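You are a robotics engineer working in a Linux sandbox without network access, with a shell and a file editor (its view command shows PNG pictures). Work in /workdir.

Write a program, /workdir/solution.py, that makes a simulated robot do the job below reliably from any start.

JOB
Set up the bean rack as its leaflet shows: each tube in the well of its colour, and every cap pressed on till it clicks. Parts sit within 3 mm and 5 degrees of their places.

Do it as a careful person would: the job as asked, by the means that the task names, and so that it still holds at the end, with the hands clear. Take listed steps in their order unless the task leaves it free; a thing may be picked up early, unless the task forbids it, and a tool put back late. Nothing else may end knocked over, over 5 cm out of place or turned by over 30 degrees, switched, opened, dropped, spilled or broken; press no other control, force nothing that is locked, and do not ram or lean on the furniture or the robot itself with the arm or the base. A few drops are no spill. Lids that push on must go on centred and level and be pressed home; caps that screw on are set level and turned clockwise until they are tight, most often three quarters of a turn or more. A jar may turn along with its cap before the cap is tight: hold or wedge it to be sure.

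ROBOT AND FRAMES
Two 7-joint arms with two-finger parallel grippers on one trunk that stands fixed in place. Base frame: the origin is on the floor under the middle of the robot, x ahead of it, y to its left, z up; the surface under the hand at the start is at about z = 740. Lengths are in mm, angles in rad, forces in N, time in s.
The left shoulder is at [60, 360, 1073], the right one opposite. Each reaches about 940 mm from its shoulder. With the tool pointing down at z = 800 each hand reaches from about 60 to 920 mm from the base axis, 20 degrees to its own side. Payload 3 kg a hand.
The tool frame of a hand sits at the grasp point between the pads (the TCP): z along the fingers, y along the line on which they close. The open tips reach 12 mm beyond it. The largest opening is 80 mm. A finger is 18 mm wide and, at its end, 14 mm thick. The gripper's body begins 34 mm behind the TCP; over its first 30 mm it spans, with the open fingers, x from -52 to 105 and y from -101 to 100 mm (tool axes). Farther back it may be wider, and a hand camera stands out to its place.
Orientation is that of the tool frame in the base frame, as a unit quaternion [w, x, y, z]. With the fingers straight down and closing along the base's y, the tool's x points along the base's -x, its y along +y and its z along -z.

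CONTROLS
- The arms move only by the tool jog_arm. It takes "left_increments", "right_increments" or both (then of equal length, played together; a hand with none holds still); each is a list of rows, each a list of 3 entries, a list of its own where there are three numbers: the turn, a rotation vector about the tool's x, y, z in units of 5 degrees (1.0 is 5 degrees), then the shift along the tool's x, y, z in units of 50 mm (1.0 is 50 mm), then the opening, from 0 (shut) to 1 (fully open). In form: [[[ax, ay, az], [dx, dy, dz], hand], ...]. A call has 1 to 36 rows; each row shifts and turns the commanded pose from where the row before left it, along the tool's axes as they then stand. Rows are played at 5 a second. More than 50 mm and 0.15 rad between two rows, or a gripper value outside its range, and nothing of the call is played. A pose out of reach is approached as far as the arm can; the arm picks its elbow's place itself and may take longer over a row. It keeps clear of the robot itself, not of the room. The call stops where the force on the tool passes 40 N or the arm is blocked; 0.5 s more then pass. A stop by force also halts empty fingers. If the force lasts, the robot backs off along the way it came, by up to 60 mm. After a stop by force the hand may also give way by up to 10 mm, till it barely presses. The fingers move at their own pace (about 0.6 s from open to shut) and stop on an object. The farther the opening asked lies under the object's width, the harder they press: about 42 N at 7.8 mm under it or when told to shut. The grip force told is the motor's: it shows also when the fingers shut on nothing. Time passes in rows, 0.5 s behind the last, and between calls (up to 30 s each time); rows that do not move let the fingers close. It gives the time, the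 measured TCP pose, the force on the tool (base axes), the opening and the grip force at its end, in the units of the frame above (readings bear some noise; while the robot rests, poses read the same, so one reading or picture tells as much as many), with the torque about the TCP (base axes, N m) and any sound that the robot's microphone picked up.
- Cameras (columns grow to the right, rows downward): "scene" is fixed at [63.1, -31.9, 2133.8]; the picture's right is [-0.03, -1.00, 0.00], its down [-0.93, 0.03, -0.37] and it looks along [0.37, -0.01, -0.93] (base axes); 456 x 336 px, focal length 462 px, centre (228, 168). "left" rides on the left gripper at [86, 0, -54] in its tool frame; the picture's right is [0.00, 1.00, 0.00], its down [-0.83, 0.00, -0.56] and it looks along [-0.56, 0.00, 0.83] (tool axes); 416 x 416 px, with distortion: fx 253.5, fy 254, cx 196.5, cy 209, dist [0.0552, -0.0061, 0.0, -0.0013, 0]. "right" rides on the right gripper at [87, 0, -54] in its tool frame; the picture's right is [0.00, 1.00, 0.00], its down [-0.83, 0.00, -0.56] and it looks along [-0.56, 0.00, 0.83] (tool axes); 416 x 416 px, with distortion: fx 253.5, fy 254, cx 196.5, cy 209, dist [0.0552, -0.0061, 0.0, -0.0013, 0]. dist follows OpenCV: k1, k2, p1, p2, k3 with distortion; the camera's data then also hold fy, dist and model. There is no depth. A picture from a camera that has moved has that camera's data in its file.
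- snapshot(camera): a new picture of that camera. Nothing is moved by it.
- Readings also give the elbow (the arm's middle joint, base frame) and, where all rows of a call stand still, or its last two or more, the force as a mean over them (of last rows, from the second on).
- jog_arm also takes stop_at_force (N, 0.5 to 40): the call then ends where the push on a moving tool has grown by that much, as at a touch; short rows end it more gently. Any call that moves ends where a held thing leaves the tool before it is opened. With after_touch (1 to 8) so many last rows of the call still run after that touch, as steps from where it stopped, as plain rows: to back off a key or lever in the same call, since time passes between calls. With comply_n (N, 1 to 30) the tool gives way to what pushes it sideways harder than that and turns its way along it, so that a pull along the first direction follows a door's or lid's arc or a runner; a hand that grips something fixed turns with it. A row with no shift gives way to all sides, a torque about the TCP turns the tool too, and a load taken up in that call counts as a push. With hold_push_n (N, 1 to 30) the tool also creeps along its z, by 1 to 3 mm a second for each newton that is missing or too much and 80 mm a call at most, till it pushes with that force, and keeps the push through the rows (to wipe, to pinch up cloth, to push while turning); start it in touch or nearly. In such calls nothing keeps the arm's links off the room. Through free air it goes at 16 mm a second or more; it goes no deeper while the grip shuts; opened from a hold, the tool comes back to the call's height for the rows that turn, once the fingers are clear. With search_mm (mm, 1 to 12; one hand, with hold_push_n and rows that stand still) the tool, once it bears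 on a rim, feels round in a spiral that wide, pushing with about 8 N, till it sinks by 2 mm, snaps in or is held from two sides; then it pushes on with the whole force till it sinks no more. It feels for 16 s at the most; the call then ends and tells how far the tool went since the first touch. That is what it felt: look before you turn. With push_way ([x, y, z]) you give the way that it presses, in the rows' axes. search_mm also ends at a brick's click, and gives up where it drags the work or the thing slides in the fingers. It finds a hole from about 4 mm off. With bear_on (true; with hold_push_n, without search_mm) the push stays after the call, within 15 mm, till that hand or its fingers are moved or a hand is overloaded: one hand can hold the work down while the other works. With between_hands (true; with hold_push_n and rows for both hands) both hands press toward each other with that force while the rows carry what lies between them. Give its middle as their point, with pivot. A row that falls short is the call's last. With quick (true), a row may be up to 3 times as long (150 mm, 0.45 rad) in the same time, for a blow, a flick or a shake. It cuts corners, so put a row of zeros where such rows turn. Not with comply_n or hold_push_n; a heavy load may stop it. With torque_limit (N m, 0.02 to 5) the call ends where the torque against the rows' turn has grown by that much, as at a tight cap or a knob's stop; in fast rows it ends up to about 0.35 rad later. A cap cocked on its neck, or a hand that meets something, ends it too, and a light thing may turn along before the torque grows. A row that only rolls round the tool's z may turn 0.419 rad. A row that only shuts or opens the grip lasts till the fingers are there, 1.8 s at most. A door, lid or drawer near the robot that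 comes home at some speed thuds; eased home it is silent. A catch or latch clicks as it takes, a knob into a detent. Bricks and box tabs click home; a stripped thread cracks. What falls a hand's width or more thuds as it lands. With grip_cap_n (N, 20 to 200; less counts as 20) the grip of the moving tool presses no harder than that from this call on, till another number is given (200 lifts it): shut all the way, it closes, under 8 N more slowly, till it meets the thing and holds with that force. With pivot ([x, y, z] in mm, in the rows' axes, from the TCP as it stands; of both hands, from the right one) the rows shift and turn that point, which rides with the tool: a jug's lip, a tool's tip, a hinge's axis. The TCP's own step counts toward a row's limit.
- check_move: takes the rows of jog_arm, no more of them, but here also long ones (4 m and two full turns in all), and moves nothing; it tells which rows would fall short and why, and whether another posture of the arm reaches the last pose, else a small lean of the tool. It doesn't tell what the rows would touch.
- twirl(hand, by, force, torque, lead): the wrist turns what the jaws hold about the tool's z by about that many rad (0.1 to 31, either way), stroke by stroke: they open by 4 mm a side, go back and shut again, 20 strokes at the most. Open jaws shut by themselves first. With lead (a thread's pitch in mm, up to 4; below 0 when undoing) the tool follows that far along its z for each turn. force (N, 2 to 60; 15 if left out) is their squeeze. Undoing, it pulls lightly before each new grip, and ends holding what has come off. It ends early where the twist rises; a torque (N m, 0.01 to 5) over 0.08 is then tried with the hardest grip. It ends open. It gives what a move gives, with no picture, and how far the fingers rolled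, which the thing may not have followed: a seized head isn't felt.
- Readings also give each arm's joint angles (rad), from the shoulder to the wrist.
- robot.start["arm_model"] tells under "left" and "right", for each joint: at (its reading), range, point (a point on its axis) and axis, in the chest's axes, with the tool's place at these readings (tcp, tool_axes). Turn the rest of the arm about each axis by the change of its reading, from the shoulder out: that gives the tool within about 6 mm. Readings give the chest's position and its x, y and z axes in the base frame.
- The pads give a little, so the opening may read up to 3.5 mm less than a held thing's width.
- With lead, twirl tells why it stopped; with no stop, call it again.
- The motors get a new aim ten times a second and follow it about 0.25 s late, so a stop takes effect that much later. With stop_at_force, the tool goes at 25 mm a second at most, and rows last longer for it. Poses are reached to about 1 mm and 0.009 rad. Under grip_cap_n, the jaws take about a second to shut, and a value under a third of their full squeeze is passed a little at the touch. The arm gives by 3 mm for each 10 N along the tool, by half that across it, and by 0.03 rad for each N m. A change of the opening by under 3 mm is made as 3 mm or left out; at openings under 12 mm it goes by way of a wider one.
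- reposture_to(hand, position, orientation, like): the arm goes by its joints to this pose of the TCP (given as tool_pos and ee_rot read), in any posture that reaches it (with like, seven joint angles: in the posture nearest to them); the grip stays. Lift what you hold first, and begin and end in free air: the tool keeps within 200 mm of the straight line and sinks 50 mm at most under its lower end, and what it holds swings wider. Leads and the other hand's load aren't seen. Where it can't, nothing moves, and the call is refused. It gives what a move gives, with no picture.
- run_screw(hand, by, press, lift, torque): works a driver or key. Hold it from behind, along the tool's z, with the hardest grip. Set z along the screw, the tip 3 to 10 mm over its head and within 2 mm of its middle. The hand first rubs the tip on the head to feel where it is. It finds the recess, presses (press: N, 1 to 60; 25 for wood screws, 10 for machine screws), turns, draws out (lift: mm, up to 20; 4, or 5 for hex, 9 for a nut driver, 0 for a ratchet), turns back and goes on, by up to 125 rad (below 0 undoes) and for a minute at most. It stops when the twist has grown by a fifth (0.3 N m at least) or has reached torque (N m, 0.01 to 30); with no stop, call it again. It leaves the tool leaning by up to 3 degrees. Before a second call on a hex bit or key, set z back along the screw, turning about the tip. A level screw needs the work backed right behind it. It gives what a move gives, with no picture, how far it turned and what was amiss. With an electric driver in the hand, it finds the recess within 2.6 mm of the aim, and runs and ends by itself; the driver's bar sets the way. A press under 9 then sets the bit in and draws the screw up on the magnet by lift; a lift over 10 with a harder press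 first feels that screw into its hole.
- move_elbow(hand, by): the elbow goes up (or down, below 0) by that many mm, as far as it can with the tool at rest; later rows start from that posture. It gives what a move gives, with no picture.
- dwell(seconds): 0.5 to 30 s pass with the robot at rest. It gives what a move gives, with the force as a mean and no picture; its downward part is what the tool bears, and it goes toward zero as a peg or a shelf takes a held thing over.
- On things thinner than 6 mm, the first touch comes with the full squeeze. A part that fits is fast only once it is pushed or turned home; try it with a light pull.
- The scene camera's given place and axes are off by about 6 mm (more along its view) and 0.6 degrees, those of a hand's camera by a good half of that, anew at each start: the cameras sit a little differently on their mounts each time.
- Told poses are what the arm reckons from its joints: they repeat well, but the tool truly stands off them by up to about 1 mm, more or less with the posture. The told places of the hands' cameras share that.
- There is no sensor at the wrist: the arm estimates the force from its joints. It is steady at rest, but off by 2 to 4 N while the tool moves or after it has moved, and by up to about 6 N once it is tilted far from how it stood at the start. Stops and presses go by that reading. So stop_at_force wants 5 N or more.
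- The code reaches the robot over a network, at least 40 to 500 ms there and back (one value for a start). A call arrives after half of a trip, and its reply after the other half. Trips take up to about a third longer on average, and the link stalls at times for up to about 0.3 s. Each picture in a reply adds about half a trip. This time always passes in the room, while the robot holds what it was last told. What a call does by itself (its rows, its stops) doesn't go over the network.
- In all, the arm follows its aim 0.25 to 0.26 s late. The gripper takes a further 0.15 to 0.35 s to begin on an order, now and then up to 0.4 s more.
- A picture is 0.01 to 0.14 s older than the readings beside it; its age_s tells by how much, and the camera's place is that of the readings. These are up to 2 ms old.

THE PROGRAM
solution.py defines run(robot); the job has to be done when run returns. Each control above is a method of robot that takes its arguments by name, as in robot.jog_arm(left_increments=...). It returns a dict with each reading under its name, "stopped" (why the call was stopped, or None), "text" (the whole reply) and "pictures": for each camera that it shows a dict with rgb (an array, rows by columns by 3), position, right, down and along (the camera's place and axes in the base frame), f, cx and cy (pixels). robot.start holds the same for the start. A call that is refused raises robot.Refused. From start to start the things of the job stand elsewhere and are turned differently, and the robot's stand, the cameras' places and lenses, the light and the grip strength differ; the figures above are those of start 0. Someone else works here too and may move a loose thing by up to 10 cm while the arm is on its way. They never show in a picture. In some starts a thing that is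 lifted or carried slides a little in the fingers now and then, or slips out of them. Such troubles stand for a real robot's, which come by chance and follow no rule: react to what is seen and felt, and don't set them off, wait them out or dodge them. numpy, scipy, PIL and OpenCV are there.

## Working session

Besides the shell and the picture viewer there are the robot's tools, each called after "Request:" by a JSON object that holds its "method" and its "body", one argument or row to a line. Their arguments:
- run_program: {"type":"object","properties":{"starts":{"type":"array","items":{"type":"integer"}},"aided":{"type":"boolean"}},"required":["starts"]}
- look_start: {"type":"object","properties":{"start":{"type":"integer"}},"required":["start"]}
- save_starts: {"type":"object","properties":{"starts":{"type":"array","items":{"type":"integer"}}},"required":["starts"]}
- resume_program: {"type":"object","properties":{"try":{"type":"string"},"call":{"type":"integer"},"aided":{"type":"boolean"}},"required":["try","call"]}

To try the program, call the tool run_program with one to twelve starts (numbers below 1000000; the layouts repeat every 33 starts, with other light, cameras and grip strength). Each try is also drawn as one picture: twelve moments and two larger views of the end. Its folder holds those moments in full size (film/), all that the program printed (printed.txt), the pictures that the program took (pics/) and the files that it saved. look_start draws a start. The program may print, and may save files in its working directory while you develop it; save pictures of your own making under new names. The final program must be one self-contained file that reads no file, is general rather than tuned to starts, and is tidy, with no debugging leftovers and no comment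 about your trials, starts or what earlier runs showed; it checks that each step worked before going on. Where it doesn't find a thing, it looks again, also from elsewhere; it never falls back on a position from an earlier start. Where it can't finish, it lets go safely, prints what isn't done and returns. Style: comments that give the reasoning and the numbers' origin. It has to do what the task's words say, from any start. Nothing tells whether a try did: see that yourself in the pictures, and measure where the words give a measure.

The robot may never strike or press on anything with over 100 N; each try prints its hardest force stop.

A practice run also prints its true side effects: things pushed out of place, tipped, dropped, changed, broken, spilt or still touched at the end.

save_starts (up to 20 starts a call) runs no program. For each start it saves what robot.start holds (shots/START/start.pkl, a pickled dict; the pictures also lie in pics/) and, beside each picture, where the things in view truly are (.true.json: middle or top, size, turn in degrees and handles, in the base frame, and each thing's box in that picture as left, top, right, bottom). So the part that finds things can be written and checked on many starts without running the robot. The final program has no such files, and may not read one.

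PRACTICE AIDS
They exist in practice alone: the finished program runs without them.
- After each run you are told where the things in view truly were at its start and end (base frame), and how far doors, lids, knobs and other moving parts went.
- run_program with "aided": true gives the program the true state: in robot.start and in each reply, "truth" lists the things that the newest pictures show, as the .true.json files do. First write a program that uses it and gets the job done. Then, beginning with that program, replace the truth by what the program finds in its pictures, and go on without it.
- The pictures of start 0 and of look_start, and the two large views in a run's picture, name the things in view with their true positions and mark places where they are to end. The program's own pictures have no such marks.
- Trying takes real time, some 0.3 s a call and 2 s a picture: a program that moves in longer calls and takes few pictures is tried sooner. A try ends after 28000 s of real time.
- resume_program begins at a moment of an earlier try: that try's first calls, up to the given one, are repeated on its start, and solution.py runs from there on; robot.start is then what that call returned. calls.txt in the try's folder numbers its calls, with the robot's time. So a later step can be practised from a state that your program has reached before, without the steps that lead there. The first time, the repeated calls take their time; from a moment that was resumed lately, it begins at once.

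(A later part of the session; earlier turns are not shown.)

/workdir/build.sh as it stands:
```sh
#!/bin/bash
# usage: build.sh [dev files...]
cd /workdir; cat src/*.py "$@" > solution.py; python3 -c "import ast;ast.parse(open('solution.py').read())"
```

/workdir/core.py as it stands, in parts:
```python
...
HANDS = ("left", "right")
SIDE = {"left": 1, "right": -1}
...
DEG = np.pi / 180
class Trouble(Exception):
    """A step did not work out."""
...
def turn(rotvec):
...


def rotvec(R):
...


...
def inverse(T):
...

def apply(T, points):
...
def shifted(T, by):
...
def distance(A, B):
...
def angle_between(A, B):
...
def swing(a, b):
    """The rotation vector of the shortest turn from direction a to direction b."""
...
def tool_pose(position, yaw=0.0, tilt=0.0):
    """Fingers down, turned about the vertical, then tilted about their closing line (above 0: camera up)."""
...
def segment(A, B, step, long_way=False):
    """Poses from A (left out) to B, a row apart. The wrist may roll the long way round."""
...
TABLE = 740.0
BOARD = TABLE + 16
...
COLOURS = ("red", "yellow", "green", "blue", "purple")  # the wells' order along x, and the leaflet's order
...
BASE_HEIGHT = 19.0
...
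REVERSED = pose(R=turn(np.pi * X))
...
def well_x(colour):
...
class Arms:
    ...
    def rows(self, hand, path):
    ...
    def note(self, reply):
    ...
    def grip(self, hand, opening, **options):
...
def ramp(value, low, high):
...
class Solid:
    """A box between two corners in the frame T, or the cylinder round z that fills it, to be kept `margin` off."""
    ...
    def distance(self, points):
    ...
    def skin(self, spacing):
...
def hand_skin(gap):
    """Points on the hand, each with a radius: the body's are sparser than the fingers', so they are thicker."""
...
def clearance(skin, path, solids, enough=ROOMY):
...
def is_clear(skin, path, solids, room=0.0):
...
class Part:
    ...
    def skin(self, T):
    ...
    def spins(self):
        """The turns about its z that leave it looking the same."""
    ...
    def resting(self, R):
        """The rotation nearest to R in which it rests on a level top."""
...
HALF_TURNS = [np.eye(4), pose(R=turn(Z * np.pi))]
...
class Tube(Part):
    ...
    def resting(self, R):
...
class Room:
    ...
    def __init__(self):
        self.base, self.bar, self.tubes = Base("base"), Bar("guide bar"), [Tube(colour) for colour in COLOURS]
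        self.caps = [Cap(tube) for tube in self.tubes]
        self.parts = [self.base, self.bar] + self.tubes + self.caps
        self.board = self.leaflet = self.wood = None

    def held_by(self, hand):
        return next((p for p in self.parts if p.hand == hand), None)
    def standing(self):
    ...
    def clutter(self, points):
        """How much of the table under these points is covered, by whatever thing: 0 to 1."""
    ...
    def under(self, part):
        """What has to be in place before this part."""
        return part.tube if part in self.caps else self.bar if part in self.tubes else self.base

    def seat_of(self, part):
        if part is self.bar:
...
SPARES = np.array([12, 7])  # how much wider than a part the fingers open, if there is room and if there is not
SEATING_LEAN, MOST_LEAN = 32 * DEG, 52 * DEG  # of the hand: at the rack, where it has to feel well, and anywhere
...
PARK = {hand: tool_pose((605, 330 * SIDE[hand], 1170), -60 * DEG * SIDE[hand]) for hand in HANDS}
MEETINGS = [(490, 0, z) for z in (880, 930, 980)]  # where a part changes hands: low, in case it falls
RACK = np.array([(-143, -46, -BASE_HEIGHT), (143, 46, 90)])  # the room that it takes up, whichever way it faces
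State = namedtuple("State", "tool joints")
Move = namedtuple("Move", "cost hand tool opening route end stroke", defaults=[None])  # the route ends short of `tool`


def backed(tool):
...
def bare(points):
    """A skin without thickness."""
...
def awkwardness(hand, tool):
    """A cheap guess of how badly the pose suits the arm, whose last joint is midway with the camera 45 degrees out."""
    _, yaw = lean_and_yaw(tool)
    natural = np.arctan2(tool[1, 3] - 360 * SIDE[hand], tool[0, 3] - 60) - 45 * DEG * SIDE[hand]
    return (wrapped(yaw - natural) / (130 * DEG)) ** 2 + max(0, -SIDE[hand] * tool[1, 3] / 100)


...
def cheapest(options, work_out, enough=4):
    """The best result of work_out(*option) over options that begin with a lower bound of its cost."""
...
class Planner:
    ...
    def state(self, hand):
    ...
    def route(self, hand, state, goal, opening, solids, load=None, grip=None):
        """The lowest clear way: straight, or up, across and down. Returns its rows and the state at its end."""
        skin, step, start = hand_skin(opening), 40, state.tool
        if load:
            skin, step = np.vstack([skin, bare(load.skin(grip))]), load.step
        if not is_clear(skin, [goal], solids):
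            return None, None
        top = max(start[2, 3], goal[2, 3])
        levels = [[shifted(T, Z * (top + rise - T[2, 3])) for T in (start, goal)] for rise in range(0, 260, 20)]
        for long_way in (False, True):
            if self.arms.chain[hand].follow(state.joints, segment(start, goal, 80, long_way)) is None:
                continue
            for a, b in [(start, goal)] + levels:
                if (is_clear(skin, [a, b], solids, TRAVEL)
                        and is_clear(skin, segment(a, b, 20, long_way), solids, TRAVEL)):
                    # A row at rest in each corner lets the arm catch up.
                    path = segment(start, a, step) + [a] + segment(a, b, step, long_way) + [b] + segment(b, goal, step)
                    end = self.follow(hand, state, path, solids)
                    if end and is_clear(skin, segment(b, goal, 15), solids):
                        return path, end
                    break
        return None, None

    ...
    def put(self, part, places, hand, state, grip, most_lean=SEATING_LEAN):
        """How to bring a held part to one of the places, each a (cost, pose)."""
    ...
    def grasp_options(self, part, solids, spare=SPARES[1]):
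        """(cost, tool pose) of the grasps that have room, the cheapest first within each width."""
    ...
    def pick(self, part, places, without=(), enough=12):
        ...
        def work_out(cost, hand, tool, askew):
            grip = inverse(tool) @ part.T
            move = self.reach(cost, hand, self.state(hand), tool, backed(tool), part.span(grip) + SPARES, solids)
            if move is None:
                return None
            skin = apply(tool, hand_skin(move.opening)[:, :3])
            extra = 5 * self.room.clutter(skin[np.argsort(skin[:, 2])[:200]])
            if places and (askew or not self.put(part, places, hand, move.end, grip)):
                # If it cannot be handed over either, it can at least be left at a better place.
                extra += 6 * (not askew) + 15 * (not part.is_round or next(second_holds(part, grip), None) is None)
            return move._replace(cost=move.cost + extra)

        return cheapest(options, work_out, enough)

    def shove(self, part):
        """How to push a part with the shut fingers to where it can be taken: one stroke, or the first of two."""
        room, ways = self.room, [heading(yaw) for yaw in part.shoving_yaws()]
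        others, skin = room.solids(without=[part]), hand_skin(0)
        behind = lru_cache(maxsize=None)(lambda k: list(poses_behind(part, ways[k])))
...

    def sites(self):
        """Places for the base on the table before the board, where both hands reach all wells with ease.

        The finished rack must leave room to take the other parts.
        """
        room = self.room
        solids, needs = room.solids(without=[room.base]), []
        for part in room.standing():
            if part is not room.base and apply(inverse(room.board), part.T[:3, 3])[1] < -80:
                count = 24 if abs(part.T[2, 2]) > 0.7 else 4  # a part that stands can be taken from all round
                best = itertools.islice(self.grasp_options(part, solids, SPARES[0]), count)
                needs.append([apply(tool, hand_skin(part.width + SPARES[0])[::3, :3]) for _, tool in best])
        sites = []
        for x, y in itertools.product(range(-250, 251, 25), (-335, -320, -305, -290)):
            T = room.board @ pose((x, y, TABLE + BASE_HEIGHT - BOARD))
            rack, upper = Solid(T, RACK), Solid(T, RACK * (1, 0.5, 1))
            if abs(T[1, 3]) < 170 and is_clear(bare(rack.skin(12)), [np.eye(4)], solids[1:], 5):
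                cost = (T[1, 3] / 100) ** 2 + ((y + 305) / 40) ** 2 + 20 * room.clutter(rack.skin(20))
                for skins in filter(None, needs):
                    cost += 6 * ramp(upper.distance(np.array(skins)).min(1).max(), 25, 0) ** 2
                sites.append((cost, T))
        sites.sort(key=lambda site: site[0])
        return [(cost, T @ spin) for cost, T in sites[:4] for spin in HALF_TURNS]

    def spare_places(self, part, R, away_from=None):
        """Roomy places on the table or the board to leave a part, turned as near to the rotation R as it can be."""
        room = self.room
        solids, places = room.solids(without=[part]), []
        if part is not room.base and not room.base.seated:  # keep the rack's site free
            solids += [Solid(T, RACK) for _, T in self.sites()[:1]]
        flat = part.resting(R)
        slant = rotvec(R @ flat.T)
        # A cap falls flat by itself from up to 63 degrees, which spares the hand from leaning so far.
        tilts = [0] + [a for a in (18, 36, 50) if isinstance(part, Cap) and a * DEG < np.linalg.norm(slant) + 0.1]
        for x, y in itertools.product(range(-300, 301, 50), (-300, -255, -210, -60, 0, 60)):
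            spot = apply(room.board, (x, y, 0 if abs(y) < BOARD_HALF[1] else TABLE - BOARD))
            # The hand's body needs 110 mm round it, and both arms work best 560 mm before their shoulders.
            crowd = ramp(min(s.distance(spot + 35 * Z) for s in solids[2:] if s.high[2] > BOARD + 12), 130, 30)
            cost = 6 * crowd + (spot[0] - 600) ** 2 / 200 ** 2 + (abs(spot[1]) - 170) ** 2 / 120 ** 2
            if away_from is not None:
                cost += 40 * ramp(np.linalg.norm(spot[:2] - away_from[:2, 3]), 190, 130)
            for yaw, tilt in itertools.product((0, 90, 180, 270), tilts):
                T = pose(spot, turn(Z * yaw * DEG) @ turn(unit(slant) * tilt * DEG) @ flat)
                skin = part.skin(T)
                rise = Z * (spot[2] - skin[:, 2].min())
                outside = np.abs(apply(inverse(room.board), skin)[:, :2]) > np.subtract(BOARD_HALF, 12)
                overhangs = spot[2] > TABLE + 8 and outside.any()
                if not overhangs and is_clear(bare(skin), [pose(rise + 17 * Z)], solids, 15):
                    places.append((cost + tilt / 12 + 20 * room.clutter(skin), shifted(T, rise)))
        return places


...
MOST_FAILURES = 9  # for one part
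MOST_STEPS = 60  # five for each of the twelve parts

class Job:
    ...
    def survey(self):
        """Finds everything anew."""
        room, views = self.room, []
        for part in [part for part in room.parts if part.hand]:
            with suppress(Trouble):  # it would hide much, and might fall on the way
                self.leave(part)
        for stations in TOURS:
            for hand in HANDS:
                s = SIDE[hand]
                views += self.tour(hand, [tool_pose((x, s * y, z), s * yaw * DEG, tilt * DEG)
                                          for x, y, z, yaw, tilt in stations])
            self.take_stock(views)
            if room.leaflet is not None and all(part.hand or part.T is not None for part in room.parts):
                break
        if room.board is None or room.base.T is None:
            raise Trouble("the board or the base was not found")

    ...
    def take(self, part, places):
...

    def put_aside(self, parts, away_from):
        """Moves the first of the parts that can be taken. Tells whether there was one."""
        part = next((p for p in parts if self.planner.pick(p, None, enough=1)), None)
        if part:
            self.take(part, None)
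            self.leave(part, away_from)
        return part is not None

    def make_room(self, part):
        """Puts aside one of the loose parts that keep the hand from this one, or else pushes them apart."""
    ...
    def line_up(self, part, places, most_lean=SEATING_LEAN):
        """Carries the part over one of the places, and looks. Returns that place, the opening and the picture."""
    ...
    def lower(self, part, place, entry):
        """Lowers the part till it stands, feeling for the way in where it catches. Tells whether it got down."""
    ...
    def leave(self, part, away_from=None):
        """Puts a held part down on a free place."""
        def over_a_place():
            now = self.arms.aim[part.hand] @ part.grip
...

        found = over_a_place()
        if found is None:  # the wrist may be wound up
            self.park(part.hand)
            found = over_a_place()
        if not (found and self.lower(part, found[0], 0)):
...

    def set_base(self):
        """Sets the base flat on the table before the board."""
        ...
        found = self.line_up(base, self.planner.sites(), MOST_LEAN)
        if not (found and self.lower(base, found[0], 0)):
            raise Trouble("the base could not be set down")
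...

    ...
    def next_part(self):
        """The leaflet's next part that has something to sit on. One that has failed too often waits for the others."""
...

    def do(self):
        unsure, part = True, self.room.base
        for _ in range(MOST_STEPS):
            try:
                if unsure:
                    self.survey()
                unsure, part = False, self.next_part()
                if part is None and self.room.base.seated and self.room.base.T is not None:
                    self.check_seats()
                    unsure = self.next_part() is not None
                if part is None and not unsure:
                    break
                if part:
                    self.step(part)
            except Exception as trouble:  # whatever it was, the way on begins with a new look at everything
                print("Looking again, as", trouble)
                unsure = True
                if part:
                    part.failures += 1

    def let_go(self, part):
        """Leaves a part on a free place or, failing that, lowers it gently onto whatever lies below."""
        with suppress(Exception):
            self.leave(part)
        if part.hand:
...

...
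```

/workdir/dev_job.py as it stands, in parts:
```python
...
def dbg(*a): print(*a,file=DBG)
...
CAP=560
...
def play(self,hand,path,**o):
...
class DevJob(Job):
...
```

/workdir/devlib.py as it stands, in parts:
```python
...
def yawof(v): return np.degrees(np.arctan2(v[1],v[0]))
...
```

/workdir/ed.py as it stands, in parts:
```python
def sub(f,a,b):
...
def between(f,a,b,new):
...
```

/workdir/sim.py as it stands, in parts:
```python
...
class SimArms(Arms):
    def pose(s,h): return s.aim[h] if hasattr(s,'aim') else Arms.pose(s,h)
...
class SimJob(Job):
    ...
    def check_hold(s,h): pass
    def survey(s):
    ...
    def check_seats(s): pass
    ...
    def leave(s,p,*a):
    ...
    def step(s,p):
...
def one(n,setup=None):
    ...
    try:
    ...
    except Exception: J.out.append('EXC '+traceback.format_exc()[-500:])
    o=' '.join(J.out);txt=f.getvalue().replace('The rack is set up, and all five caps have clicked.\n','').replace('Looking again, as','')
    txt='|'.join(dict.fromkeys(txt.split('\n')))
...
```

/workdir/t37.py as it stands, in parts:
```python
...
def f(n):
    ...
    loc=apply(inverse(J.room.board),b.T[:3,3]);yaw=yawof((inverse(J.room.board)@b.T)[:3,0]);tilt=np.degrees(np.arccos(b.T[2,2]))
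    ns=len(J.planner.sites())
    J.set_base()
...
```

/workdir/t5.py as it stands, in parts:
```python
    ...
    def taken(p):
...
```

```bash
cd /workdir && cat ed.py && cp -r src bak/src_a && python3 - <<'E'
from ed import *
between(F,'    def sites(self):','    def spare_places(','''    def way_to(self, site):
        """The room that the base passes through on its way to the site."""
        return [Solid(T @ REVERSED, RACK) for T in segment(self.room.base.T @ REVERSED, site @ REVERSED, 30)]

    def sites(self):
        """Places for the base, the best first: on the table before the board, where both hands reach all wells with
        ease, or at need on the board. The finished rack must leave room to take the other parts.
        """
        room = self.room
        solids, skins, needs = room.solids(without=[room.base]), {}, {}
        for part in [part for part in room.standing() if part is not room.base]:
            count = 24 if abs(part.T[2, 2]) > 0.7 else 4  # a part that stands can be taken from all round
            best = itertools.islice(self.grasp_options(part, solids, SPARES[0]), count)
            needs[part] = np.array([apply(tool, hand_skin(part.width + SPARES[0])[::3, :3]) for _, tool in best])
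            skins[part] = bare(part.skin(part.T))
        tall = [part for part, skin in skins.items() if skin[:, 2].max() > TABLE + 55]  # higher than lying tubes
        spots = [(x, y, TABLE - BOARD) for x in range(-250, 251, 25) for y in (-335, -320, -305, -290)]
        spots += [(x, 50, 0) for x in range(-125, 126, 25)]
        sites = []
        for spot in [spot for spot in spots if abs(apply(room.board, spot)[1]) < 200]:
            T = room.board @ pose(spot + Z * BASE_HEIGHT)
            rack, upper = Solid(T, RACK), Solid(T, RACK * (1, 0.5, 1))
            on_it = [part for part, skin in skins.items() if not is_clear(skin, [np.eye(4)], [rack], 5)]
            cost = (T[1, 3] / 100) ** 2 + min(40, ((spot[1] + 305) / 40) ** 2) + 20 * room.clutter(rack.skin(20))
            cramped = {part: ramp(upper.distance(hands).min(1).max(), 25, 0) for part, hands in needs.items()
                       if len(hands)}
            for site in T @ np.array(HALF_TURNS):
                way = self.way_to(site)
                blocking = on_it + [p for p in tall if p not in on_it and not is_clear(skins[p], [np.eye(4)], way, 14)]
                extra = 2 * len(blocking) + sum(6 * share ** 2 for p, share in cramped.items() if p not in blocking)
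                sites.append(Site(cost + extra + angle_between(room.base.T, site), site, on_it, blocking))
        return sorted(sites, key=lambda site: site.cost)

''')
sub(F,'''        solids, places = room.solids(without=[part]), []
        if part is not room.base and not room.base.seated:  # keep the rack's site free
            solids += [Solid(T, RACK) for _, T in self.sites()[:1]]
        flat = part.resting(R)
        slant = rotvec(R @ flat.T)
''','''        solids, places = room.solids(without=[part]), []
        if part is not room.base and not room.base.seated:
            solids += room.reserved
        flat = part.resting(R)
        slant = rotvec(R @ flat.T)
        if not part.is_round:  # a long part finds room only along the board's sides
            flat = turn(swing(flat[:, 0], room.board[:3, 0] * np.sign(flat[:, 0] @ room.board[:3, 0]))) @ flat
''')
sub(F,'''# the route ends short of `tool`
''','''# the route ends short of `tool`
Site = namedtuple("Site", "cost T on_it blocking")  # blocking: the parts on it, and tall ones on the way to it
''')
sub(E,'''        self.board = self.leaflet = self.wood = None
''','''        self.board = self.leaflet = self.wood = None
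        self.reserved = []  # solids that are kept free for the base
''')
between(G,'    def set_base(self):','        if not (found and self.lower(base','''    def clear_way(self):
        """Puts aside what lies on the base's site, and the standing tubes on its way there.

        The base is heavy and the fingers get little of it, so it has to travel low: if it slips, it then lands upright.
        """
        tried = []
        while site := next((site for site in self.planner.sites() if not set(site.on_it) & set(tried)), None):
            self.room.reserved = self.planner.way_to(site.T)
            blocking = [part for part in site.blocking if part not in tried]
            if not blocking:
                return
            moved = self.put_aside(blocking)
            tried += [moved] if moved else blocking

    def set_base(self):
        """Sets the base flat on its site."""
        def places():
            return [(site.cost, site.T) for site in self.planner.sites() if not site.on_it][:16]

        base = self.room.base
        if not base.hand:
            self.clear_way()
            if not places():
                raise Trouble("there is no place for the base")
            self.take(base, places())
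        found = self.line_up(base, places(), MOST_LEAN)
''')
sub(G,'''    def put_aside(self, parts, away_from):
        """Moves the first of the parts that can be taken. Tells whether there was one."""''','''    def put_aside(self, parts, away_from=None):
        """Moves the first of the parts that can be taken. Returns it, or None."""''')
sub(G,'''        return part is not None

    def make_room''','''        return part

    def make_room''')
sub(G,'''        if found is None:  # the wrist may be wound up
''','''        if found is None and part is not self.room.base:  # the wrist may be wound up
''')
sub(G,'''            with suppress(Trouble):  # it would hide much, and might fall on the way
                self.leave(part)
''','''            with suppress(Trouble):  # it would hide much, and might fall on the way, which the base must not
                (self.let_go if part is room.base else self.leave)(part)
''')
between(G,'    def do(self):','    def let_go(','''    def do(self):
        doubts, part = 1, self.room.base  # doubts: how many checks have failed since everything was last found
        for _ in range(MOST_STEPS):
            try:
                if doubts:
                    self.survey()
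                doubts, part = 0, self.next_part()
                if part:
                    self.step(part)
                    continue
                if self.room.base.seated:
                    self.check_seats()
                if self.next_part() is None:
                    return
                doubts = 1
            except Exception as trouble:  # whatever it was, the way on begins with a new look at everything
                print("Trouble:", trouble)
                doubts += 1
                if doubts > MOST_SURVEYS:
                    return
                if part:
                    part.failures += 1

''')
sub(G,'''MOST_STEPS = 60''','''MOST_SURVEYS = 3  # in a row, if they find no base or no board
MOST_STEPS = 60''')
E
sed -i 's/ns=len(J.planner.sites())/ns=len([s for s in J.planner.sites() if not s.on_it])/; s/\[:90\]/[:190]/' t37.py; sed -i "s/replace('Looking again, as','')/replace('Trouble:','')/" sim.py; OMP_NUM_THREADS=1 python3 t37.py
```

```text
def sub(f,a,b):
    f='/workdir/'+f;s=open(f).read();assert s.count(a)==1,(f,a,s.count(a));open(f,'w').write(s.replace(a,b))
def between(f,a,b,new):
    f='/workdir/'+f;s=open(f).read();assert s.count(a)==1,(f,a,s.count(a));i=s.index(a);j=s.index(b,i) if b else len(s);open(f,'w').write(s[:i]+new+s[j:])
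A,B,C,D,E,F,G=['src/'+n+'.py' for n in 'a_head b_arms c_vision d_find e_room f_plan g_job'.split()]
0: from [-0. 65. 18.] yaw0 t0 sites122 to [  25. -305.] rows37 top68 high0 bas:Ly-91l0 >y-91l0
1: from [-6. 54. 18.] yaw-155 t0 sites108 to [ 100. -320.] rows38 top68 high0 bas:Ly-65l0 >y-90l0
2: from [  2. 111.  18.] yaw-93 t1 sites128 to [  50. -320.] rows41 top67 high0 bas:Ry-3l1 >y90l0
3: from [-49.  94.  18.] yaw9 t0 sites112 to [ 125. -305.] rows39 top48 high0 yel:Ly-75l0 LEAVE >y-75l0 @390,300 bas:Ly-81l0 >y-90l0
4: from [-1. 65. 18.] yaw0 t0 sites134 to [   0. -305.] rows37 top68 high0 bas:Ry90l0 >y90l0
5: from [-78. 144.  16.] yaw88 t5 sites106 to [-100. -335.] rows45 top85 high30 bas:Ly-0l1 >y-88l6
6: from [ 0. 65. 18.] yaw0 t0 sites130 to [ -50. -305.] rows37 top68 high0 red:Ly-90l0 LEAVE >y-0l0 @430,250 bas:Ry90l0 >y90l0
7: from [ 0. 65. 18.] yaw0 t0 sites136 to [  50. -305.] rows37 top68 high0 bas:Ly-90l0 >y-90l0
8: from [-55. 134.  17.] yaw98 t6 sites128 to [-125. -305.] rows58 top146 high44 ROOM(bas) blu:Ly-75l0 LEAVE >y-75l0 @636,187 bas:Ry9l1 >y-89l6
9: from [ 0. 65. 18.] yaw0 t0 sites132 to [  50. -305.] rows35 top48 high0 pur:Ly-60l0 LEAVE >y-60l0 @385,250 bas:Ly-90l0 >y-90l0
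10: from [ 7. 84. 18.] yaw-170 t0 sites126 to [ 100. -305.] rows39 top68 high0 pur:Ly-75l0 LEAVE >y-75l0 @485,300 bas:Ly-80l6 >y-90l6
11: from [-17.  67.  18.] yaw-3 t0 sites136 to [ 100. -305.] rows38 top68 high0 pur:Ry75l0 LEAVE >y75l0 @351,189 bas:Ry86l0 >y89l0
12: from [ 0. 65. 18.] yaw0 t0 sites134 to [ 125. -305.] rows38 top68 high0 bas:Ly-90l6 >y-90l6
13: from [-74. 126.  17.] yaw84 t1 sites128 to [ -25. -305.] rows58 top147 high45 gre:Ly-75l0 LEAVE >y-75l0 @436,252 bas:Ly-6l5 >y90l6
14: from [ 0. 65. 18.] yaw0 t0 sites116 to [ -25. -305.] rows37 top68 high0 bas:Ly-89l0 >y-89l0
15: from [-73. 123.  18.] yaw1 t4 sites72 to [ 125. -320.] rows43 top67 high0 gre:Ly-60l0 LEAVE >y-60l0 @430,350 blu:Ly-75l0 LEAVE >y-75l0 @580,350 bas:Ly-89l4 >y-90l0
16: from [-51.  89.  18.] yaw-177 t0 sites102 to [ -50. -305.] rows38 top68 high0 yel:Ry178l24 LEAVE >y88l24 @385,-300 gre:Ly-75l0 LEAVE >y-75l0 @430,250 blu:Ly-75l0 LEAVE >y-75l0 @580,200 bas:Ly-87l0 >y-90l0
17: from [-12.  95.  18.] yaw-172 t0 sites114 to [  75. -335.] rows41 top68 high0 bas:Ry98l0 >y90l0
18: from [10. 99. 18.] yaw2 t0 sites128 to [  50. -305.] rows39 top68 high0 blu:Ly-60l0 LEAVE >y-60l0 @640,250 bas:Ly-88l0 >y-90l0
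19: from [ 0. 65. 18.] yaw0 t0 sites114 to [ 100. -305.] rows38 top68 high0 bas:Ly-90l0 >y-90l0
20: from [-50.  84.  18.] yaw4 t0 sites96 to [   0. -305.] rows36 top48 high0 bas:Ly-86l0 >y-90l0
21: from [-15.  77.  18.] yaw-175 t0 sites116 to [   0. -305.] rows38 top68 high0 gre:Ly-75l0 LEAVE >y-75l0 @424,318 bas:Ly-84l0 >y-89l0
22: from [ 0. 65. 18.] yaw0 t0 sites120 to [  75. -305.] rows37 top68 high0 gre:Ly-60l0 LEAVE >y-60l0 @484,234 bas:Ly-89l6 >y-89l6
23: from [-0. 65. 18.] yaw0 t0 sites134 to [ 100. -305.] rows38 top68 high0 bas:Ly-91l0 >y-91l0
24: from [ 0. 65. 18.] yaw0 t0 sites128 to [  50. -305.] rows35 top48 high0 gre:Ly-75l0 LEAVE >y-75l0 @430,350 bas:Ly-90l0 >y-90l0
25: from [ 0. 65. 18.] yaw0 t0 sites134 to [ -25. -305.] rows37 top68 high0 ROOM(bas) blu:Ly-30l24 LEAVE >y-120l24 @383,278 R bas:Ry91l0 >y91l0
26: from [ 0. 65. 18.] yaw0 t0 sites136 to [  50. -305.] rows35 top48 high0 bas:Ly-90l0 >y-90l0
27: from [ 1. 65. 18.] yaw0 t0 sites136 to [  -0. -335.] rows36 top68 high0 ROOM(bas) SHOVEly-178l35[841.5   3.4 781.5] bas:Ly-88l6 >y-88l6
28: from [ 0. 65. 18.] yaw0 t0 sites132 to [  50. -305.] rows35 top48 high0 bas:Ly-90l0 >y-90l0
29: from [ 0. 65. 18.] yaw0 t0 sites130 to [  50. -305.] rows37 top68 high0 red:Ly-75l0 LEAVE >y-75l0 @580,300 blu:Ly-75l0 LEAVE >y-75l0 @430,350 bas:Ly-90l0 >y-90l0
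30: from [-76. 109.  18.] yaw92 t1 sites104 to [ -25. -305.] rows40 top67 high0 pur:Ry75l0 LEAVE >y75l0 @448,-274 ROOM(bas) blu:Ly-60l0 LEAVE >y-60l0 @493,276 bas:Ly2l5 >y-90l6
31: from [-1. 65. 18.] yaw0 t0 sites106 to [ -50. -305.] rows37 top68 high0 bas:Ry91l0 >y91l0
32: from [-1. 65. 18.] yaw0 t0 sites124 to [ -50. -305.] rows35 top48 high0 bas:Ry90l0 >y90l0
```

```bash
cd /workdir && cat > t38.py <<'E'
from sim import *
for n in (5,8,13):
    J=SimJob(n);b=J.room.base;J.clear_way();r=J.room
    P=lambda:[(s.cost,s.T) for s in J.planner.sites() if not s.on_it][:16]
    J.take(b,P());h=b.hand
    print(n,'leaflet',apply(inverse(r.board),r.leaflet[:3,3]))
    for s in J.planner.sites()[:4]: print('  ',round(s.cost,1),apply(inverse(r.board),s.T[:3,3]),round(yawof(s.T[:3,0])),[p.name for p in s.blocking])
    m=J.planner.put(b,P(),h,J.planner.state(h),b.grip,MOST_LEAN);T=m.tool@b.grip
    print('  chosen',round(m.cost,1),apply(inverse(r.board),T[:3,3]),round(yawof(T[:3,0])))
    A=J.arms.aim[h];B=m.tool
    for rise in (20,40,60):
        a=shifted(A,Z*rise);c=shifted(B,Z*(a[2,3]-B[2,3]))
        sol=r.solids(without=[b]);names=['table','board','rest','rest','wall','lw','lw','lw','leaflet']+[p.name for p in r.standing() for _ in p.boxes]
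        for nm,sk in (('hand',hand_skin(58)),('base',bare(b.skin(b.grip)))):
            print('   ',rise,nm,[(names[k],round(clearance(sk,segment(a,c,20),[s]))) for k,s in enumerate(sol) if clearance(sk,segment(a,c,20),[s])<10])
E
OMP_NUM_THREADS=1 python3 t38.py
```

```text
5 leaflet [280. 160. -16.]
   2.3 [-100. -335.    3.] -88 []
   2.6 [-125. -335.    3.] -88 []
   2.7 [  25. -320.    3.] 92 []
   2.8 [  50. -305.    3.] 92 []
  chosen 3.2 [-100. -335.    3.] -88
    20 hand [('yellow tube', -12)]
    20 base [('guide bar', 1), ('guide bar', 0), ('cap for the green tube', -2)]
    40 hand [('yellow tube', 8)]
    40 base []
    60 hand []
    60 base []
8 leaflet [271.4 172.3 -16. ]
   1.7 [ -75. -305.    3.] -89 []
   1.7 [ -50. -305.    3.] -89 []
   1.8 [-100. -305.    3.] -89 []
   1.9 [ -75. -320.    3.] -89 []
  chosen 5.2 [-125. -305.    3.] -89
    20 hand [('yellow tube', -10)]
    20 base [('guide bar', 1), ('guide bar', 0)]
    40 hand [('yellow tube', 9)]
    40 base []
    60 hand []
    60 base []
13 leaflet [305. 175. -16.]
   1.7 [ -50. -305.    3.] 90 []
   1.7 [ -25. -305.    3.] 90 []
   1.7 [ -75. -305.    3.] 90 []
   1.8 [ -50. -320.    3.] 90 []
  chosen 4.6 [ -25. -305.    3.] 90
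    20 hand [('yellow tube', -9)]
    20 base [('guide bar', 5), ('guide bar', 4)]
    40 hand []
    40 base []
    60 hand []
    60 base []
```

```bash
cd /workdir && python3 - <<'E'
from ed import *
sub(F,'''        for long_way in (False, True):
''','''        for long_way in [False] if load is self.room.base else [False, True]:  # just its short way has been cleared
''')
sub(G,'''if not site.on_it][:16]
''','''if not site.on_it]
''')
sub(G,'''            self.take(base, places())
        found = self.line_up(base, places(), MOST_LEAN)''','''            self.take(base, places()[:4])
        found = self.line_up(base, places(), MOST_LEAN)''')
E
OMP_NUM_THREADS=1 python3 t37.py | awk '{ if ($0 !~ /high0/ || $0 ~ /^(8|13|5|2|30):/) print }'; time OMP_NUM_THREADS=1 python3 sim.py all | cut -c1-330
```

```text
< truncated: earlier output is in /tmp/bash_jobs.1000/bfb42c955ad2/stdout >
l0 >y-90l0 yel:Ly-60l0 >y-90l0 gre:Ly-60l0 >y-90l0 blu:Ly-45l0 >y-105l0 pur:Ly90l0 [y-100l45]Ry97l52 >y90l0 cap:Ry60l0 >y105l0 cap:Ry60l0 >y90l0 cap:Ly-150l0 [y-180l90]Ry76l84 R >y75l6 cap:Ry60l0 >y90l0 cap:Ry75l0 >y75l0 R 
1!! 94s e441 bas:Ly-65l0 >y-90l0 gui:Ly-90l0 >y-90l0 red:Ly-75l0 >y-105l0 yel:Ly-60l0 >y-105l0 gre:Ly-60l0 >y-105l0 blu:Ly-45l0 >y-105l0 pur:Ly-146l0 [y-100l30]Ry92l64 R >y90l0 cap:Ry60l0 LEAVE >y60l0 @640,-100 cap:Ry60l0 LEAVE >y60l0 @640,-100 cap:Ry60l0 LEAVE >y60l0 @640,-100 cap:Ry60l0 LEAVE >y60l0 @640,-100 cap:Ry60l0 LEAVE 
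5! 26s e428 bas:Ly-0l1 >y-88l6 gui:Ry92l0 >y92l0 red:Ly4l0 [y-100l45]Ry97l52 <short> NOPARK[ 468.2   59.8 1000. ] >y107l0 R yel:Ly-60l0 >y-88l0 gre:Ly-60l0 >y-103l0 blu:Ly-60l0 >y-103l0 pur:Ry60l0 >y92l0 cap:Ry45l0 [y30l90]Ly-104l84 R >y-88l6 cap:Ry45l0 >y107l0 cap:Ry75l0 >y107l0 cap:Ry45l0 >y107l0 cap:Ry60l0 [y30l90]Ly-104l84 R
6! 24s e447 red:Ly-90l0 LEAVE >y-0l0 @430,250 bas:Ry90l0 >y90l0 gui:Ry90l0 >y90l0 red:Ly-60l0 >y-90l0 yel:Ly-1l12 [y-100l30]Ry80l76 NOPARK[ 474.6   42.3 1000. ] >y90l0 R gre:Ly-60l0 >y-105l0 blu:Ly-45l0 >y-105l0 pur:Ly-60l0 >y-105l0 cap:Ry45l0 >y105l0 cap:Ry166l25 >y120l12 cap:Ry166l29 >y105l12 cap:Ry60l0 >y90l0 cap:Ry30l0 >y90l
8! 25s e420 ROOM(bas) blu:Ly-75l0 LEAVE >y-75l0 @636,187 bas:Ry-171l1 >y91l6 gui:Ry91l0 >y91l0 red:Ly-60l0 >y-89l0 yel:Ly-60l0 >y-89l0 gre:Ly-60l0 >y-104l0 blu:Ly-60l0 >y-104l0 pur:Ly-60l0 >y-104l0 cap:Ry45l0 >y106l0 cap:Ry45l0 >y106l0 cap:Ry45l0 >y91l0 cap:Ry45l0 >y91l0 cap:Ry60l0 >y91l0 R 
9! 22s e310 pur:Ly-60l0 LEAVE >y-60l0 @385,250 bas:Ly-90l0 >y-90l0 gui:Ly-90l0 >y-90l0 red:Ly90l0 [y-100l45]Ry97l52 R >y105l0 R yel:Ly-179l12 [y-90l45]Ry90l45 R >y90l12 gre:Ly-60l0 >y-105l0 blu:Ly-45l0 >y-105l0 pur:Ly-60l0 >y-105l0 cap:Ry75l27 >y105l6 cap:Ry30l0 >y105l0 cap:Ry60l0 >y105l0 cap:Ry90l25 >y90l12 cap:Ry75l0 >y90l0 
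10! 24s e258 pur:Ly-75l0 LEAVE >y-75l0 @485,300 bas:Ly-80l6 >y-90l6 gui:Ly-90l0 >y-90l0 red:Ly-45l0 >y-90l0 yel:Ly-45l0 >y-90l0 gre:Ly-45l0 >y-90l0 blu:Ly87l0 [y-100l45]Ry97l52 R >y90l0 R pur:Ly-60l0 >y-75l0 cap:Ry60l0 >y75l0 cap:Ry75l0 >y90l0 cap:Ry60l0 >y90l0 cap:Ry90l23 >y90l12 cap:Ry75l0 >y90l0 
11! 32s e394 pur:Ry75l0 LEAVE >y75l0 @351,189 bas:Ry86l0 >y89l0 gui:Ry89l0 >y89l0 red:Ly-60l0 >y-91l0 yel:Ly-60l0 >y-106l0 gre:Ly-75l0 >y-106l0 blu:Ly-60l0 >y-106l0 pur:Ly-75l0 >y-106l0 cap:Ry45l0 >y89l0 cap:Ry150l0 [y30l90]Ly-104l84 R >y-106l6 cap:Ry60l0 >y89l0 cap:Ry60l0 >y74l0 cap:Ry60l6 >y59l6 
12! 29s e445 bas:Ly-90l6 >y-90l6 gui:Ly-90l0 >y-90l0 red:Ly-60l0 >y-90l0 ROOM(yel) gre:Ly-45l0 LEAVE >y-45l0 @530,200 yel:Ly87l0 [y-100l45]Ry97l52 >y90l0 gre:Ly-60l0 >y-90l0 blu:Ly-45l0 >y-90l0 pur:Ly-95l12 LEAVE >y-95l12 @530,200 pur:Ly-95l0 [y-90l45]Ry90l45 R >y90l0 cap:Ry60l0 >y90l0 cap:Ry166l26 >y90l12 cap:Ry60l0 >y75l0 cap:
13! 28s e417 gre:Ly-75l0 LEAVE >y-75l0 @436,252 bas:Ly174l5 >y-90l6 gui:Ry90l0 >y90l0 red:Ly-60l0 >y-105l0 yel:Ry75l0 >y90l0 gre:Ly-60l0 >y-90l0 blu:Ly35l0 [y-90l45]Ry90l45 R >y90l0 pur:Ly-60l0 >y-90l0 cap:Ry45l0 >y90l0 cap:Ry-15l0 >y90l0 cap:Ry13l21 >y90l18 cap:Ry60l0 >y105l0 cap:Ry60l0 >y105l0 
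14! 27s e448 bas:Ly-89l0 >y-89l0 gui:Ly-89l0 >y-89l0 red:Ly-60l0 >y-89l0 ROOM(yel) pur:Ly-60l0 LEAVE >y-60l0 @687,151 yel:Ly178l24 LEAVE >y-92l24 @690,1 yel:Ly-92l0 [y-90l45]Ry90l45 R >y91l0 gre:Ly178l0 [y-100l45]Ry97l52 >y91l0 R blu:Ly179l12 [y-90l45]Ry90l45 R >y91l12 pur:Ly-60l0 >y-104l0 cap:Ry60l0 >y106l0 cap:Ry166l30 >y106l6
15! 28s e348 gre:Ly-60l0 LEAVE >y-60l0 @430,350 blu:Ly-75l0 LEAVE >y-75l0 @580,350 bas:Ly-89l4 >y-90l0 gui:Ly-90l0 >y-90l0 red:Ly1l0 [y-100l45]Ry97l52 >y105l0 R yel:Ly-85l0 [y-90l45]Ry90l45 R >y90l0 gre:Ly-45l0 >y-105l0 blu:Ly-45l0 >y-105l0 pur:Ly179l0 [y-90l45]Ry90l45 R >y90l0 cap:Ry28l23 >y90l12 cap:Ry60l0 >y105l0 cap:Ry90l0 [
16! 30s e406 yel:Ry178l24 LEAVE >y88l24 @385,-300 gre:Ly-75l0 LEAVE >y-75l0 @430,250 blu:Ly-75l0 LEAVE >y-75l0 @580,200 bas:Ly-87l0 >y-90l0 gui:Ry90l0 >y90l0 red:Ly-30l0 >y-105l0 yel:Ry88l12 [y90l45]Ly-75l57 >y-90l0 gre:Ly-60l0 >y-105l0 blu:Ly-60l0 >y-90l0 pur:Ly-174l1
Still running in the background as job /tmp/bash_jobs.1000/bfb42c955ad2 (pid 11710).
```

```bash
cd /workdir && head -8 /tmp/bash_jobs.1000/bfb42c955ad2/stdout | cut -c1-200; grep '!!' /tmp/bash_jobs.1000/bfb42c955ad2/stdout | cut -c1-60; cat > t39.py <<'E'
from sim import *
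J=SimJob(1);J.set_base();r=J.room;print(r.base.T[:3,3],r.board[:3,3])
for p in r.parts[1:7]: p.T=r.seat_of(p);p.seated=True
for c in r.caps:
    place=[(0,r.seat_of(c)@s) for s in c.spins()];grip=inverse(tool_pose(Z*5.5))
    print(c.name,r.seat_of(c)[:3,3],[J.planner.put(c,place,h,J.planner.state(h),grip) is not None for h in HANDS])
print([(p.name,p.T[:3,3]) for p in r.caps])
E
OMP_NUM_THREADS=1 python3 t39.py
```

```text
2: from [  2. 111.  18.] yaw-93 t1 sites128 to [   0. -305.] rows44 top107 high31 bas:Ly-3l1 >y-90l0
5: from [-78. 144.  16.] yaw88 t5 sites106 to [-100. -335.] rows45 top85 high30 bas:Ly-0l1 >y-88l6
8: from [-55. 134.  17.] yaw98 t6 sites128 to [ -50. -305.] rows41 top66 high0 ROOM(bas) blu:Ly-75l0 LEAVE >y-75l0 @636,187 bas:Ry-171l1 >y91l6
13: from [-74. 126.  17.] yaw84 t1 sites128 to [ -50. -305.] rows40 top67 high0 gre:Ly-75l0 LEAVE >y-75l0 @436,252 bas:Ly174l5 >y-90l6
30: from [-76. 109.  18.] yaw92 t1 sites104 to [ -25. -305.] rows40 top67 high0 pur:Ry75l0 LEAVE >y75l0 @448,-274 ROOM(bas) blu:Ly-60l0 LEAVE >y-60l0 @493,276 bas:Ly2l5 >y-90l6
3! 26s e316 yel:Ly-75l0 LEAVE >y-75l0 @390,300 bas:Ly-81l0 >y-90l0 gui:Ly-90l0 >y-90l0 red:Ly-45l0 >y-90l0 yel:Ly-60l0 >y-90l0 gre:Ly-60l0 >y-90l0 blu:Ly-45l0 >y-105l0 pur:Ly90l0 [y-100l45]Ry97l52 >y9
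1!! 94s e441 bas:Ly-65l0 >y-90l0 gui:Ly-90l0 >y-90l0 red:Ly-75l0 >y-105l0 yel:Ly-60l0 >y-105l0 gre:Ly-60l0 >y-105l0 blu:Ly-45l0 >y-105l0 pur:Ly-146l0 [y-100l30]Ry92l64 R >y90l0 cap:Ry60l0 LEAVE >y60l0
5! 26s e428 bas:Ly-0l1 >y-88l6 gui:Ry92l0 >y92l0 red:Ly4l0 [y-100l45]Ry97l52 <short> NOPARK[ 468.2   59.8 1000. ] >y107l0 R yel:Ly-60l0 >y-88l0 gre:Ly-60l0 >y-103l0 blu:Ly-60l0 >y-103l0 pur:Ry60l0 >y9
1!! 94s e441 bas:Ly-65l0 >y-90l0 gui:Ly-90l0 >y-90l0 red:Ly-
[ 320. -100.  759.] [640.   0. 756.]
cap for the red tube [ 320. -200.  842.] [True, False]
cap for the yellow tube [ 320. -150.  842.] [True, True]
cap for the green tube [ 320. -100.  842.] [True, True]
cap for the blue tube [320. -50. 842.] [True, True]
cap for the purple tube [320.  -0. 842.] [True, True]
[('cap for the red tube', array([ 698., -184.,  765.])), ('cap for the yellow tube', array([ 685., -255.,  765.])), ('cap for the green tube', array([ 497., -197.,  758.])), ('cap for the blue tube', array([ 603., -277.,  765.])), ('cap for the purple tube', array([ 543., -263.,  765.]))]
```

```bash
cd /workdir && python3 - <<'E'
from ed import *
sub(F,'''MEETINGS = [''','''ARM_ROOT = {hand: np.array([60, 360 * SIDE[hand]]) for hand in HANDS}  # the shoulders, seen from above
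MEETINGS = [''')
sub(F,'''    natural = np.arctan2(tool[1, 3] - 360 * SIDE[hand], tool[0, 3] - 60) - 45 * DEG * SIDE[hand]
''','''    x, y = tool[:2, 3] - ARM_ROOT[hand]
    natural = np.arctan2(y, x) - 45 * DEG * SIDE[hand]
''')
sub(F,'''            cramped = {part''','''            ends = apply(T, [X * well_x(colour) for colour in COLOURS])[:, :2]
            nearest = min(np.linalg.norm(ends - ARM_ROOT[hand], axis=1).min() for hand in HANDS)
            cost += 6 * ramp(nearest, 355, 315)  # the elbow does not fold enough to bring the hand nearer
            cramped = {part''')
sub(F,'''            ends = apply(T, [X * well_x(colour) for colour in COLOURS])[:, :2]
            nearest = min(np.linalg.norm(ends - ARM_ROOT''','''            wells = apply(T, [X * well_x(colour) for colour in COLOURS])[:, :2]
            nearest = min(np.linalg.norm(wells - ARM_ROOT''')
sub(F,'''            return move._replace(cost=move.cost + extra)

        return cheapest(options, work_out, enough)
''','''            return move._replace(cost=move.cost + extra)

        best = cheapest(options, work_out, enough)
        if places and best and best.cost > 12:  # the nearer hand has crowded out the other, which may do better
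            other = cheapest([option for option in options if option[1] != best.hand], work_out, enough)
            best = other if other and other.cost < best.cost else best
        return best
''')
E
sed -i 's/\[:190\]/[:120]/' t37.py; OMP_NUM_THREADS=1 python3 t37.py | cut -c1-170
```

```text
0: from [-0. 65. 18.] yaw0 t0 sites122 to [  25. -305.] rows37 top68 high0 bas:Ly-91l0 >y-91l0
1: from [-6. 54. 18.] yaw-155 t0 sites108 to [   0. -320.] rows35 top48 high0 red:Ly-75l0 LEAVE >y-75l0 @640,250 bas:Ly-65l0 >y-90l0
2: from [  2. 111.  18.] yaw-93 t1 sites128 to [   0. -305.] rows44 top107 high31 bas:Ly-3l1 >y-90l0
3: from [-49.  94.  18.] yaw9 t0 sites112 to [ 125. -305.] rows39 top48 high0 yel:Ly-75l0 LEAVE >y-75l0 @390,300 bas:Ly-81l0 >y-90l0
4: from [-1. 65. 18.] yaw0 t0 sites134 to [   0. -305.] rows37 top68 high0 bas:Ry90l0 >y90l0
5: from [-78. 144.  16.] yaw88 t5 sites106 to [ -50. -335.] rows45 top85 high30 pur:Ry60l0 LEAVE >y60l0 @396,-309 bas:Ly-0l1 >y-88l6
6: from [ 0. 65. 18.] yaw0 t0 sites130 to [ -50. -305.] rows37 top68 high0 red:Ly-90l0 LEAVE >y-0l0 @430,250 bas:Ry90l0 >y90l0
7: from [ 0. 65. 18.] yaw0 t0 sites136 to [  50. -305.] rows37 top68 high0 bas:Ly-90l0 >y-90l0
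8: from [-55. 134.  17.] yaw98 t6 sites128 to [ -50. -305.] rows41 top66 high0 ROOM(bas) blu:Ly-75l0 LEAVE >y-75l0 @636,187 bas:Ry-171l1 >y91l6
9: from [ 0. 65. 18.] yaw0 t0 sites132 to [  50. -305.] rows35 top48 high0 pur:Ly-60l0 LEAVE >y-60l0 @385,250 bas:Ly-90l0 >y-90l0
10: from [ 7. 84. 18.] yaw-170 t0 sites126 to [ 100. -305.] rows39 top68 high0 pur:Ly-75l0 LEAVE >y-75l0 @485,300 bas:Ly-80l6 >y-90l6
11: from [-17.  67.  18.] yaw-3 t0 sites136 to [   0. -305.] rows37 top68 high0 gre:Ly-75l0 LEAVE >y-75l0 @397,288 pur:Ry75l0 LEAVE >y75l0 @433,-262 bas:Ry86l0 >y89l0
12: from [ 0. 65. 18.] yaw0 t0 sites134 to [ 125. -305.] rows38 top68 high0 bas:Ly-90l6 >y-90l6
13: from [-74. 126.  17.] yaw84 t1 sites128 to [ -50. -305.] rows40 top67 high0 gre:Ly-75l0 LEAVE >y-75l0 @436,252 bas:Ly174l5 >y-90l6
14: from [ 0. 65. 18.] yaw0 t0 sites116 to [ -25. -305.] rows37 top68 high0 bas:Ly-89l0 >y-89l0
15: from [-73. 123.  18.] yaw1 t4 sites72 to [ 100. -335.] rows44 top67 high0 gre:Ly-60l0 LEAVE >y-60l0 @430,350 blu:Ly-75l0 LEAVE >y-75l0 @580,350 bas:Ly-89l4 >y-90l0
16: from [-51.  89.  18.] yaw-177 t0 sites102 to [ -50. -305.] rows38 top68 high0 yel:Ry178l24 LEAVE >y88l24 @385,-300 gre:Ly-75l0 LEAVE >y-75l0 @430,250 blu:Ly-75l0 LEAV
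17: from [-12.  95.  18.] yaw-172 t0 sites114 to [ -50. -335.] rows40 top68 high0 red:Ly-75l0 LEAVE >y-75l0 @480,250 bas:Ry98l0 >y90l0
18: from [10. 99. 18.] yaw2 t0 sites128 to [  50. -305.] rows39 top68 high0 blu:Ly-60l0 LEAVE >y-60l0 @640,250 bas:Ly-88l0 >y-90l0
19: from [ 0. 65. 18.] yaw0 t0 sites114 to [ 100. -305.] rows38 top68 high0 bas:Ly-90l0 >y-90l0
20: from [-50.  84.  18.] yaw4 t0 sites96 to [   0. -305.] rows36 top48 high0 bas:Ly-86l0 >y-90l0
21: from [-15.  77.  18.] yaw-175 t0 sites116 to [   0. -305.] rows38 top68 high0 gre:Ly-75l0 LEAVE >y-75l0 @424,318 bas:Ly-84l0 >y-89l0
22: from [ 0. 65. 18.] yaw0 t0 sites120 to [  75. -305.] rows37 top68 high0 gre:Ly-60l0 LEAVE >y-60l0 @484,234 bas:Ly-89l6 >y-89l6
23: from [-0. 65. 18.] yaw0 t0 sites134 to [   0. -305.] rows37 top68 high0 red:Ly-75l0 LEAVE >y-75l0 @424,319 bas:Ly-91l0 >y-91l0
24: from [ 0. 65. 18.] yaw0 t0 sites128 to [  50. -305.] rows35 top48 high0 gre:Ly-75l0 LEAVE >y-75l0 @430,350 bas:Ly-90l0 >y-90l0
25: from [ 0. 65. 18.] yaw0 t0 sites134 to [ -25. -305.] rows37 top68 high0 ROOM(bas) blu:Ly-30l24 LEAVE >y-120l24 @383,278 R bas:Ry91l0 >y91l0
26: from [ 0. 65. 18.] yaw0 t0 sites136 to [  50. -305.] rows35 top48 high0 bas:Ly-90l0 >y-90l0
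27: from [ 1. 65. 18.] yaw0 t0 sites136 to [  -0. -335.] rows36 top68 high0 ROOM(bas) SHOVEly-178l35[841.5   3.4 781.5] bas:Ly-88l6 >y-88l6
28: from [ 0. 65. 18.] yaw0 t0 sites132 to [  50. -305.] rows35 top48 high0 bas:Ly-90l0 >y-90l0
29: from [ 0. 65. 18.] yaw0 t0 sites130 to [  50. -305.] rows37 top68 high0 red:Ly-75l0 LEAVE >y-75l0 @580,300 blu:Ly-75l0 LEAVE >y-75l0 @430,350 bas:Ly-90l0 >y-90l0
30: from [-76. 109.  18.] yaw92 t1 sites104 to [ -25. -305.] rows40 top67 high0 pur:Ry75l0 LEAVE >y75l0 @448,-274 ROOM(bas) blu:Ly-60l0 LEAVE >y-60l0 @493,276 bas:Ly2l5 >
31: from [-1. 65. 18.] yaw0 t0 sites106 to [ -50. -305.] rows37 top68 high0 bas:Ry91l0 >y91l0
32: from [-1. 65. 18.] yaw0 t0 sites124 to [ -50. -305.] rows35 top48 high0 bas:Ry90l0 >y90l0
```

```bash
cd /workdir && cat > dev_bdrop.py <<'E'

# stress test: let go of the base somewhere on its way
RNG=None;DROPS=[0];CAP=420
def carry(self,hand,path):
    global RNG
    if RNG is None: RNG=np.random.default_rng(int(abs(np.sum(self.robot.start['left_tool_pos']))*1000+np.sum(self.robot.start['pictures']['scene']['rgb'][::7,::7])))
    part=self.room.held_by(hand)
    if part is self.room.base and DROPS[0]<1 and len(path)>15:
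        k=int(RNG.uniform(.15,.8)*len(path));DROPS[0]+=1;a=self.arms
        n=k%33;a.play(hand,path[:k-n]) if k>n else None
        p=path[k-n:k+3];rows=a.rows(hand,p)
        for r in rows[n:]: r[2]=(part.width+8)/80
        a.note(self.robot.jog_arm(**{hand+'_increments':rows}));a.aim[hand]=a.pose(hand)
        dbg('    DROP',part.name,(path[k]@part.grip)[:3,3]);a.play(hand,[shifted(a.aim[hand],Z*30)]);a.grip(hand,0)
        self.check_hold(hand);raise Trouble('drop failed')
    return Job.carry(self,hand,path)
DevJob.carry=carry
_np=Job.next_part
def next_part(self):
    if self.room.tubes[0].seated: print('base, bar and red done');raise KeyboardInterrupt
    return _np(self)
DevJob.next_part=next_part
E
./build.sh dev_job.py dev_bdrop.py; (OMP_NUM_THREADS=1 python3 sim.py all > sim_all.txt 2>&1 &) ; echo ok
```

```text
ok
```

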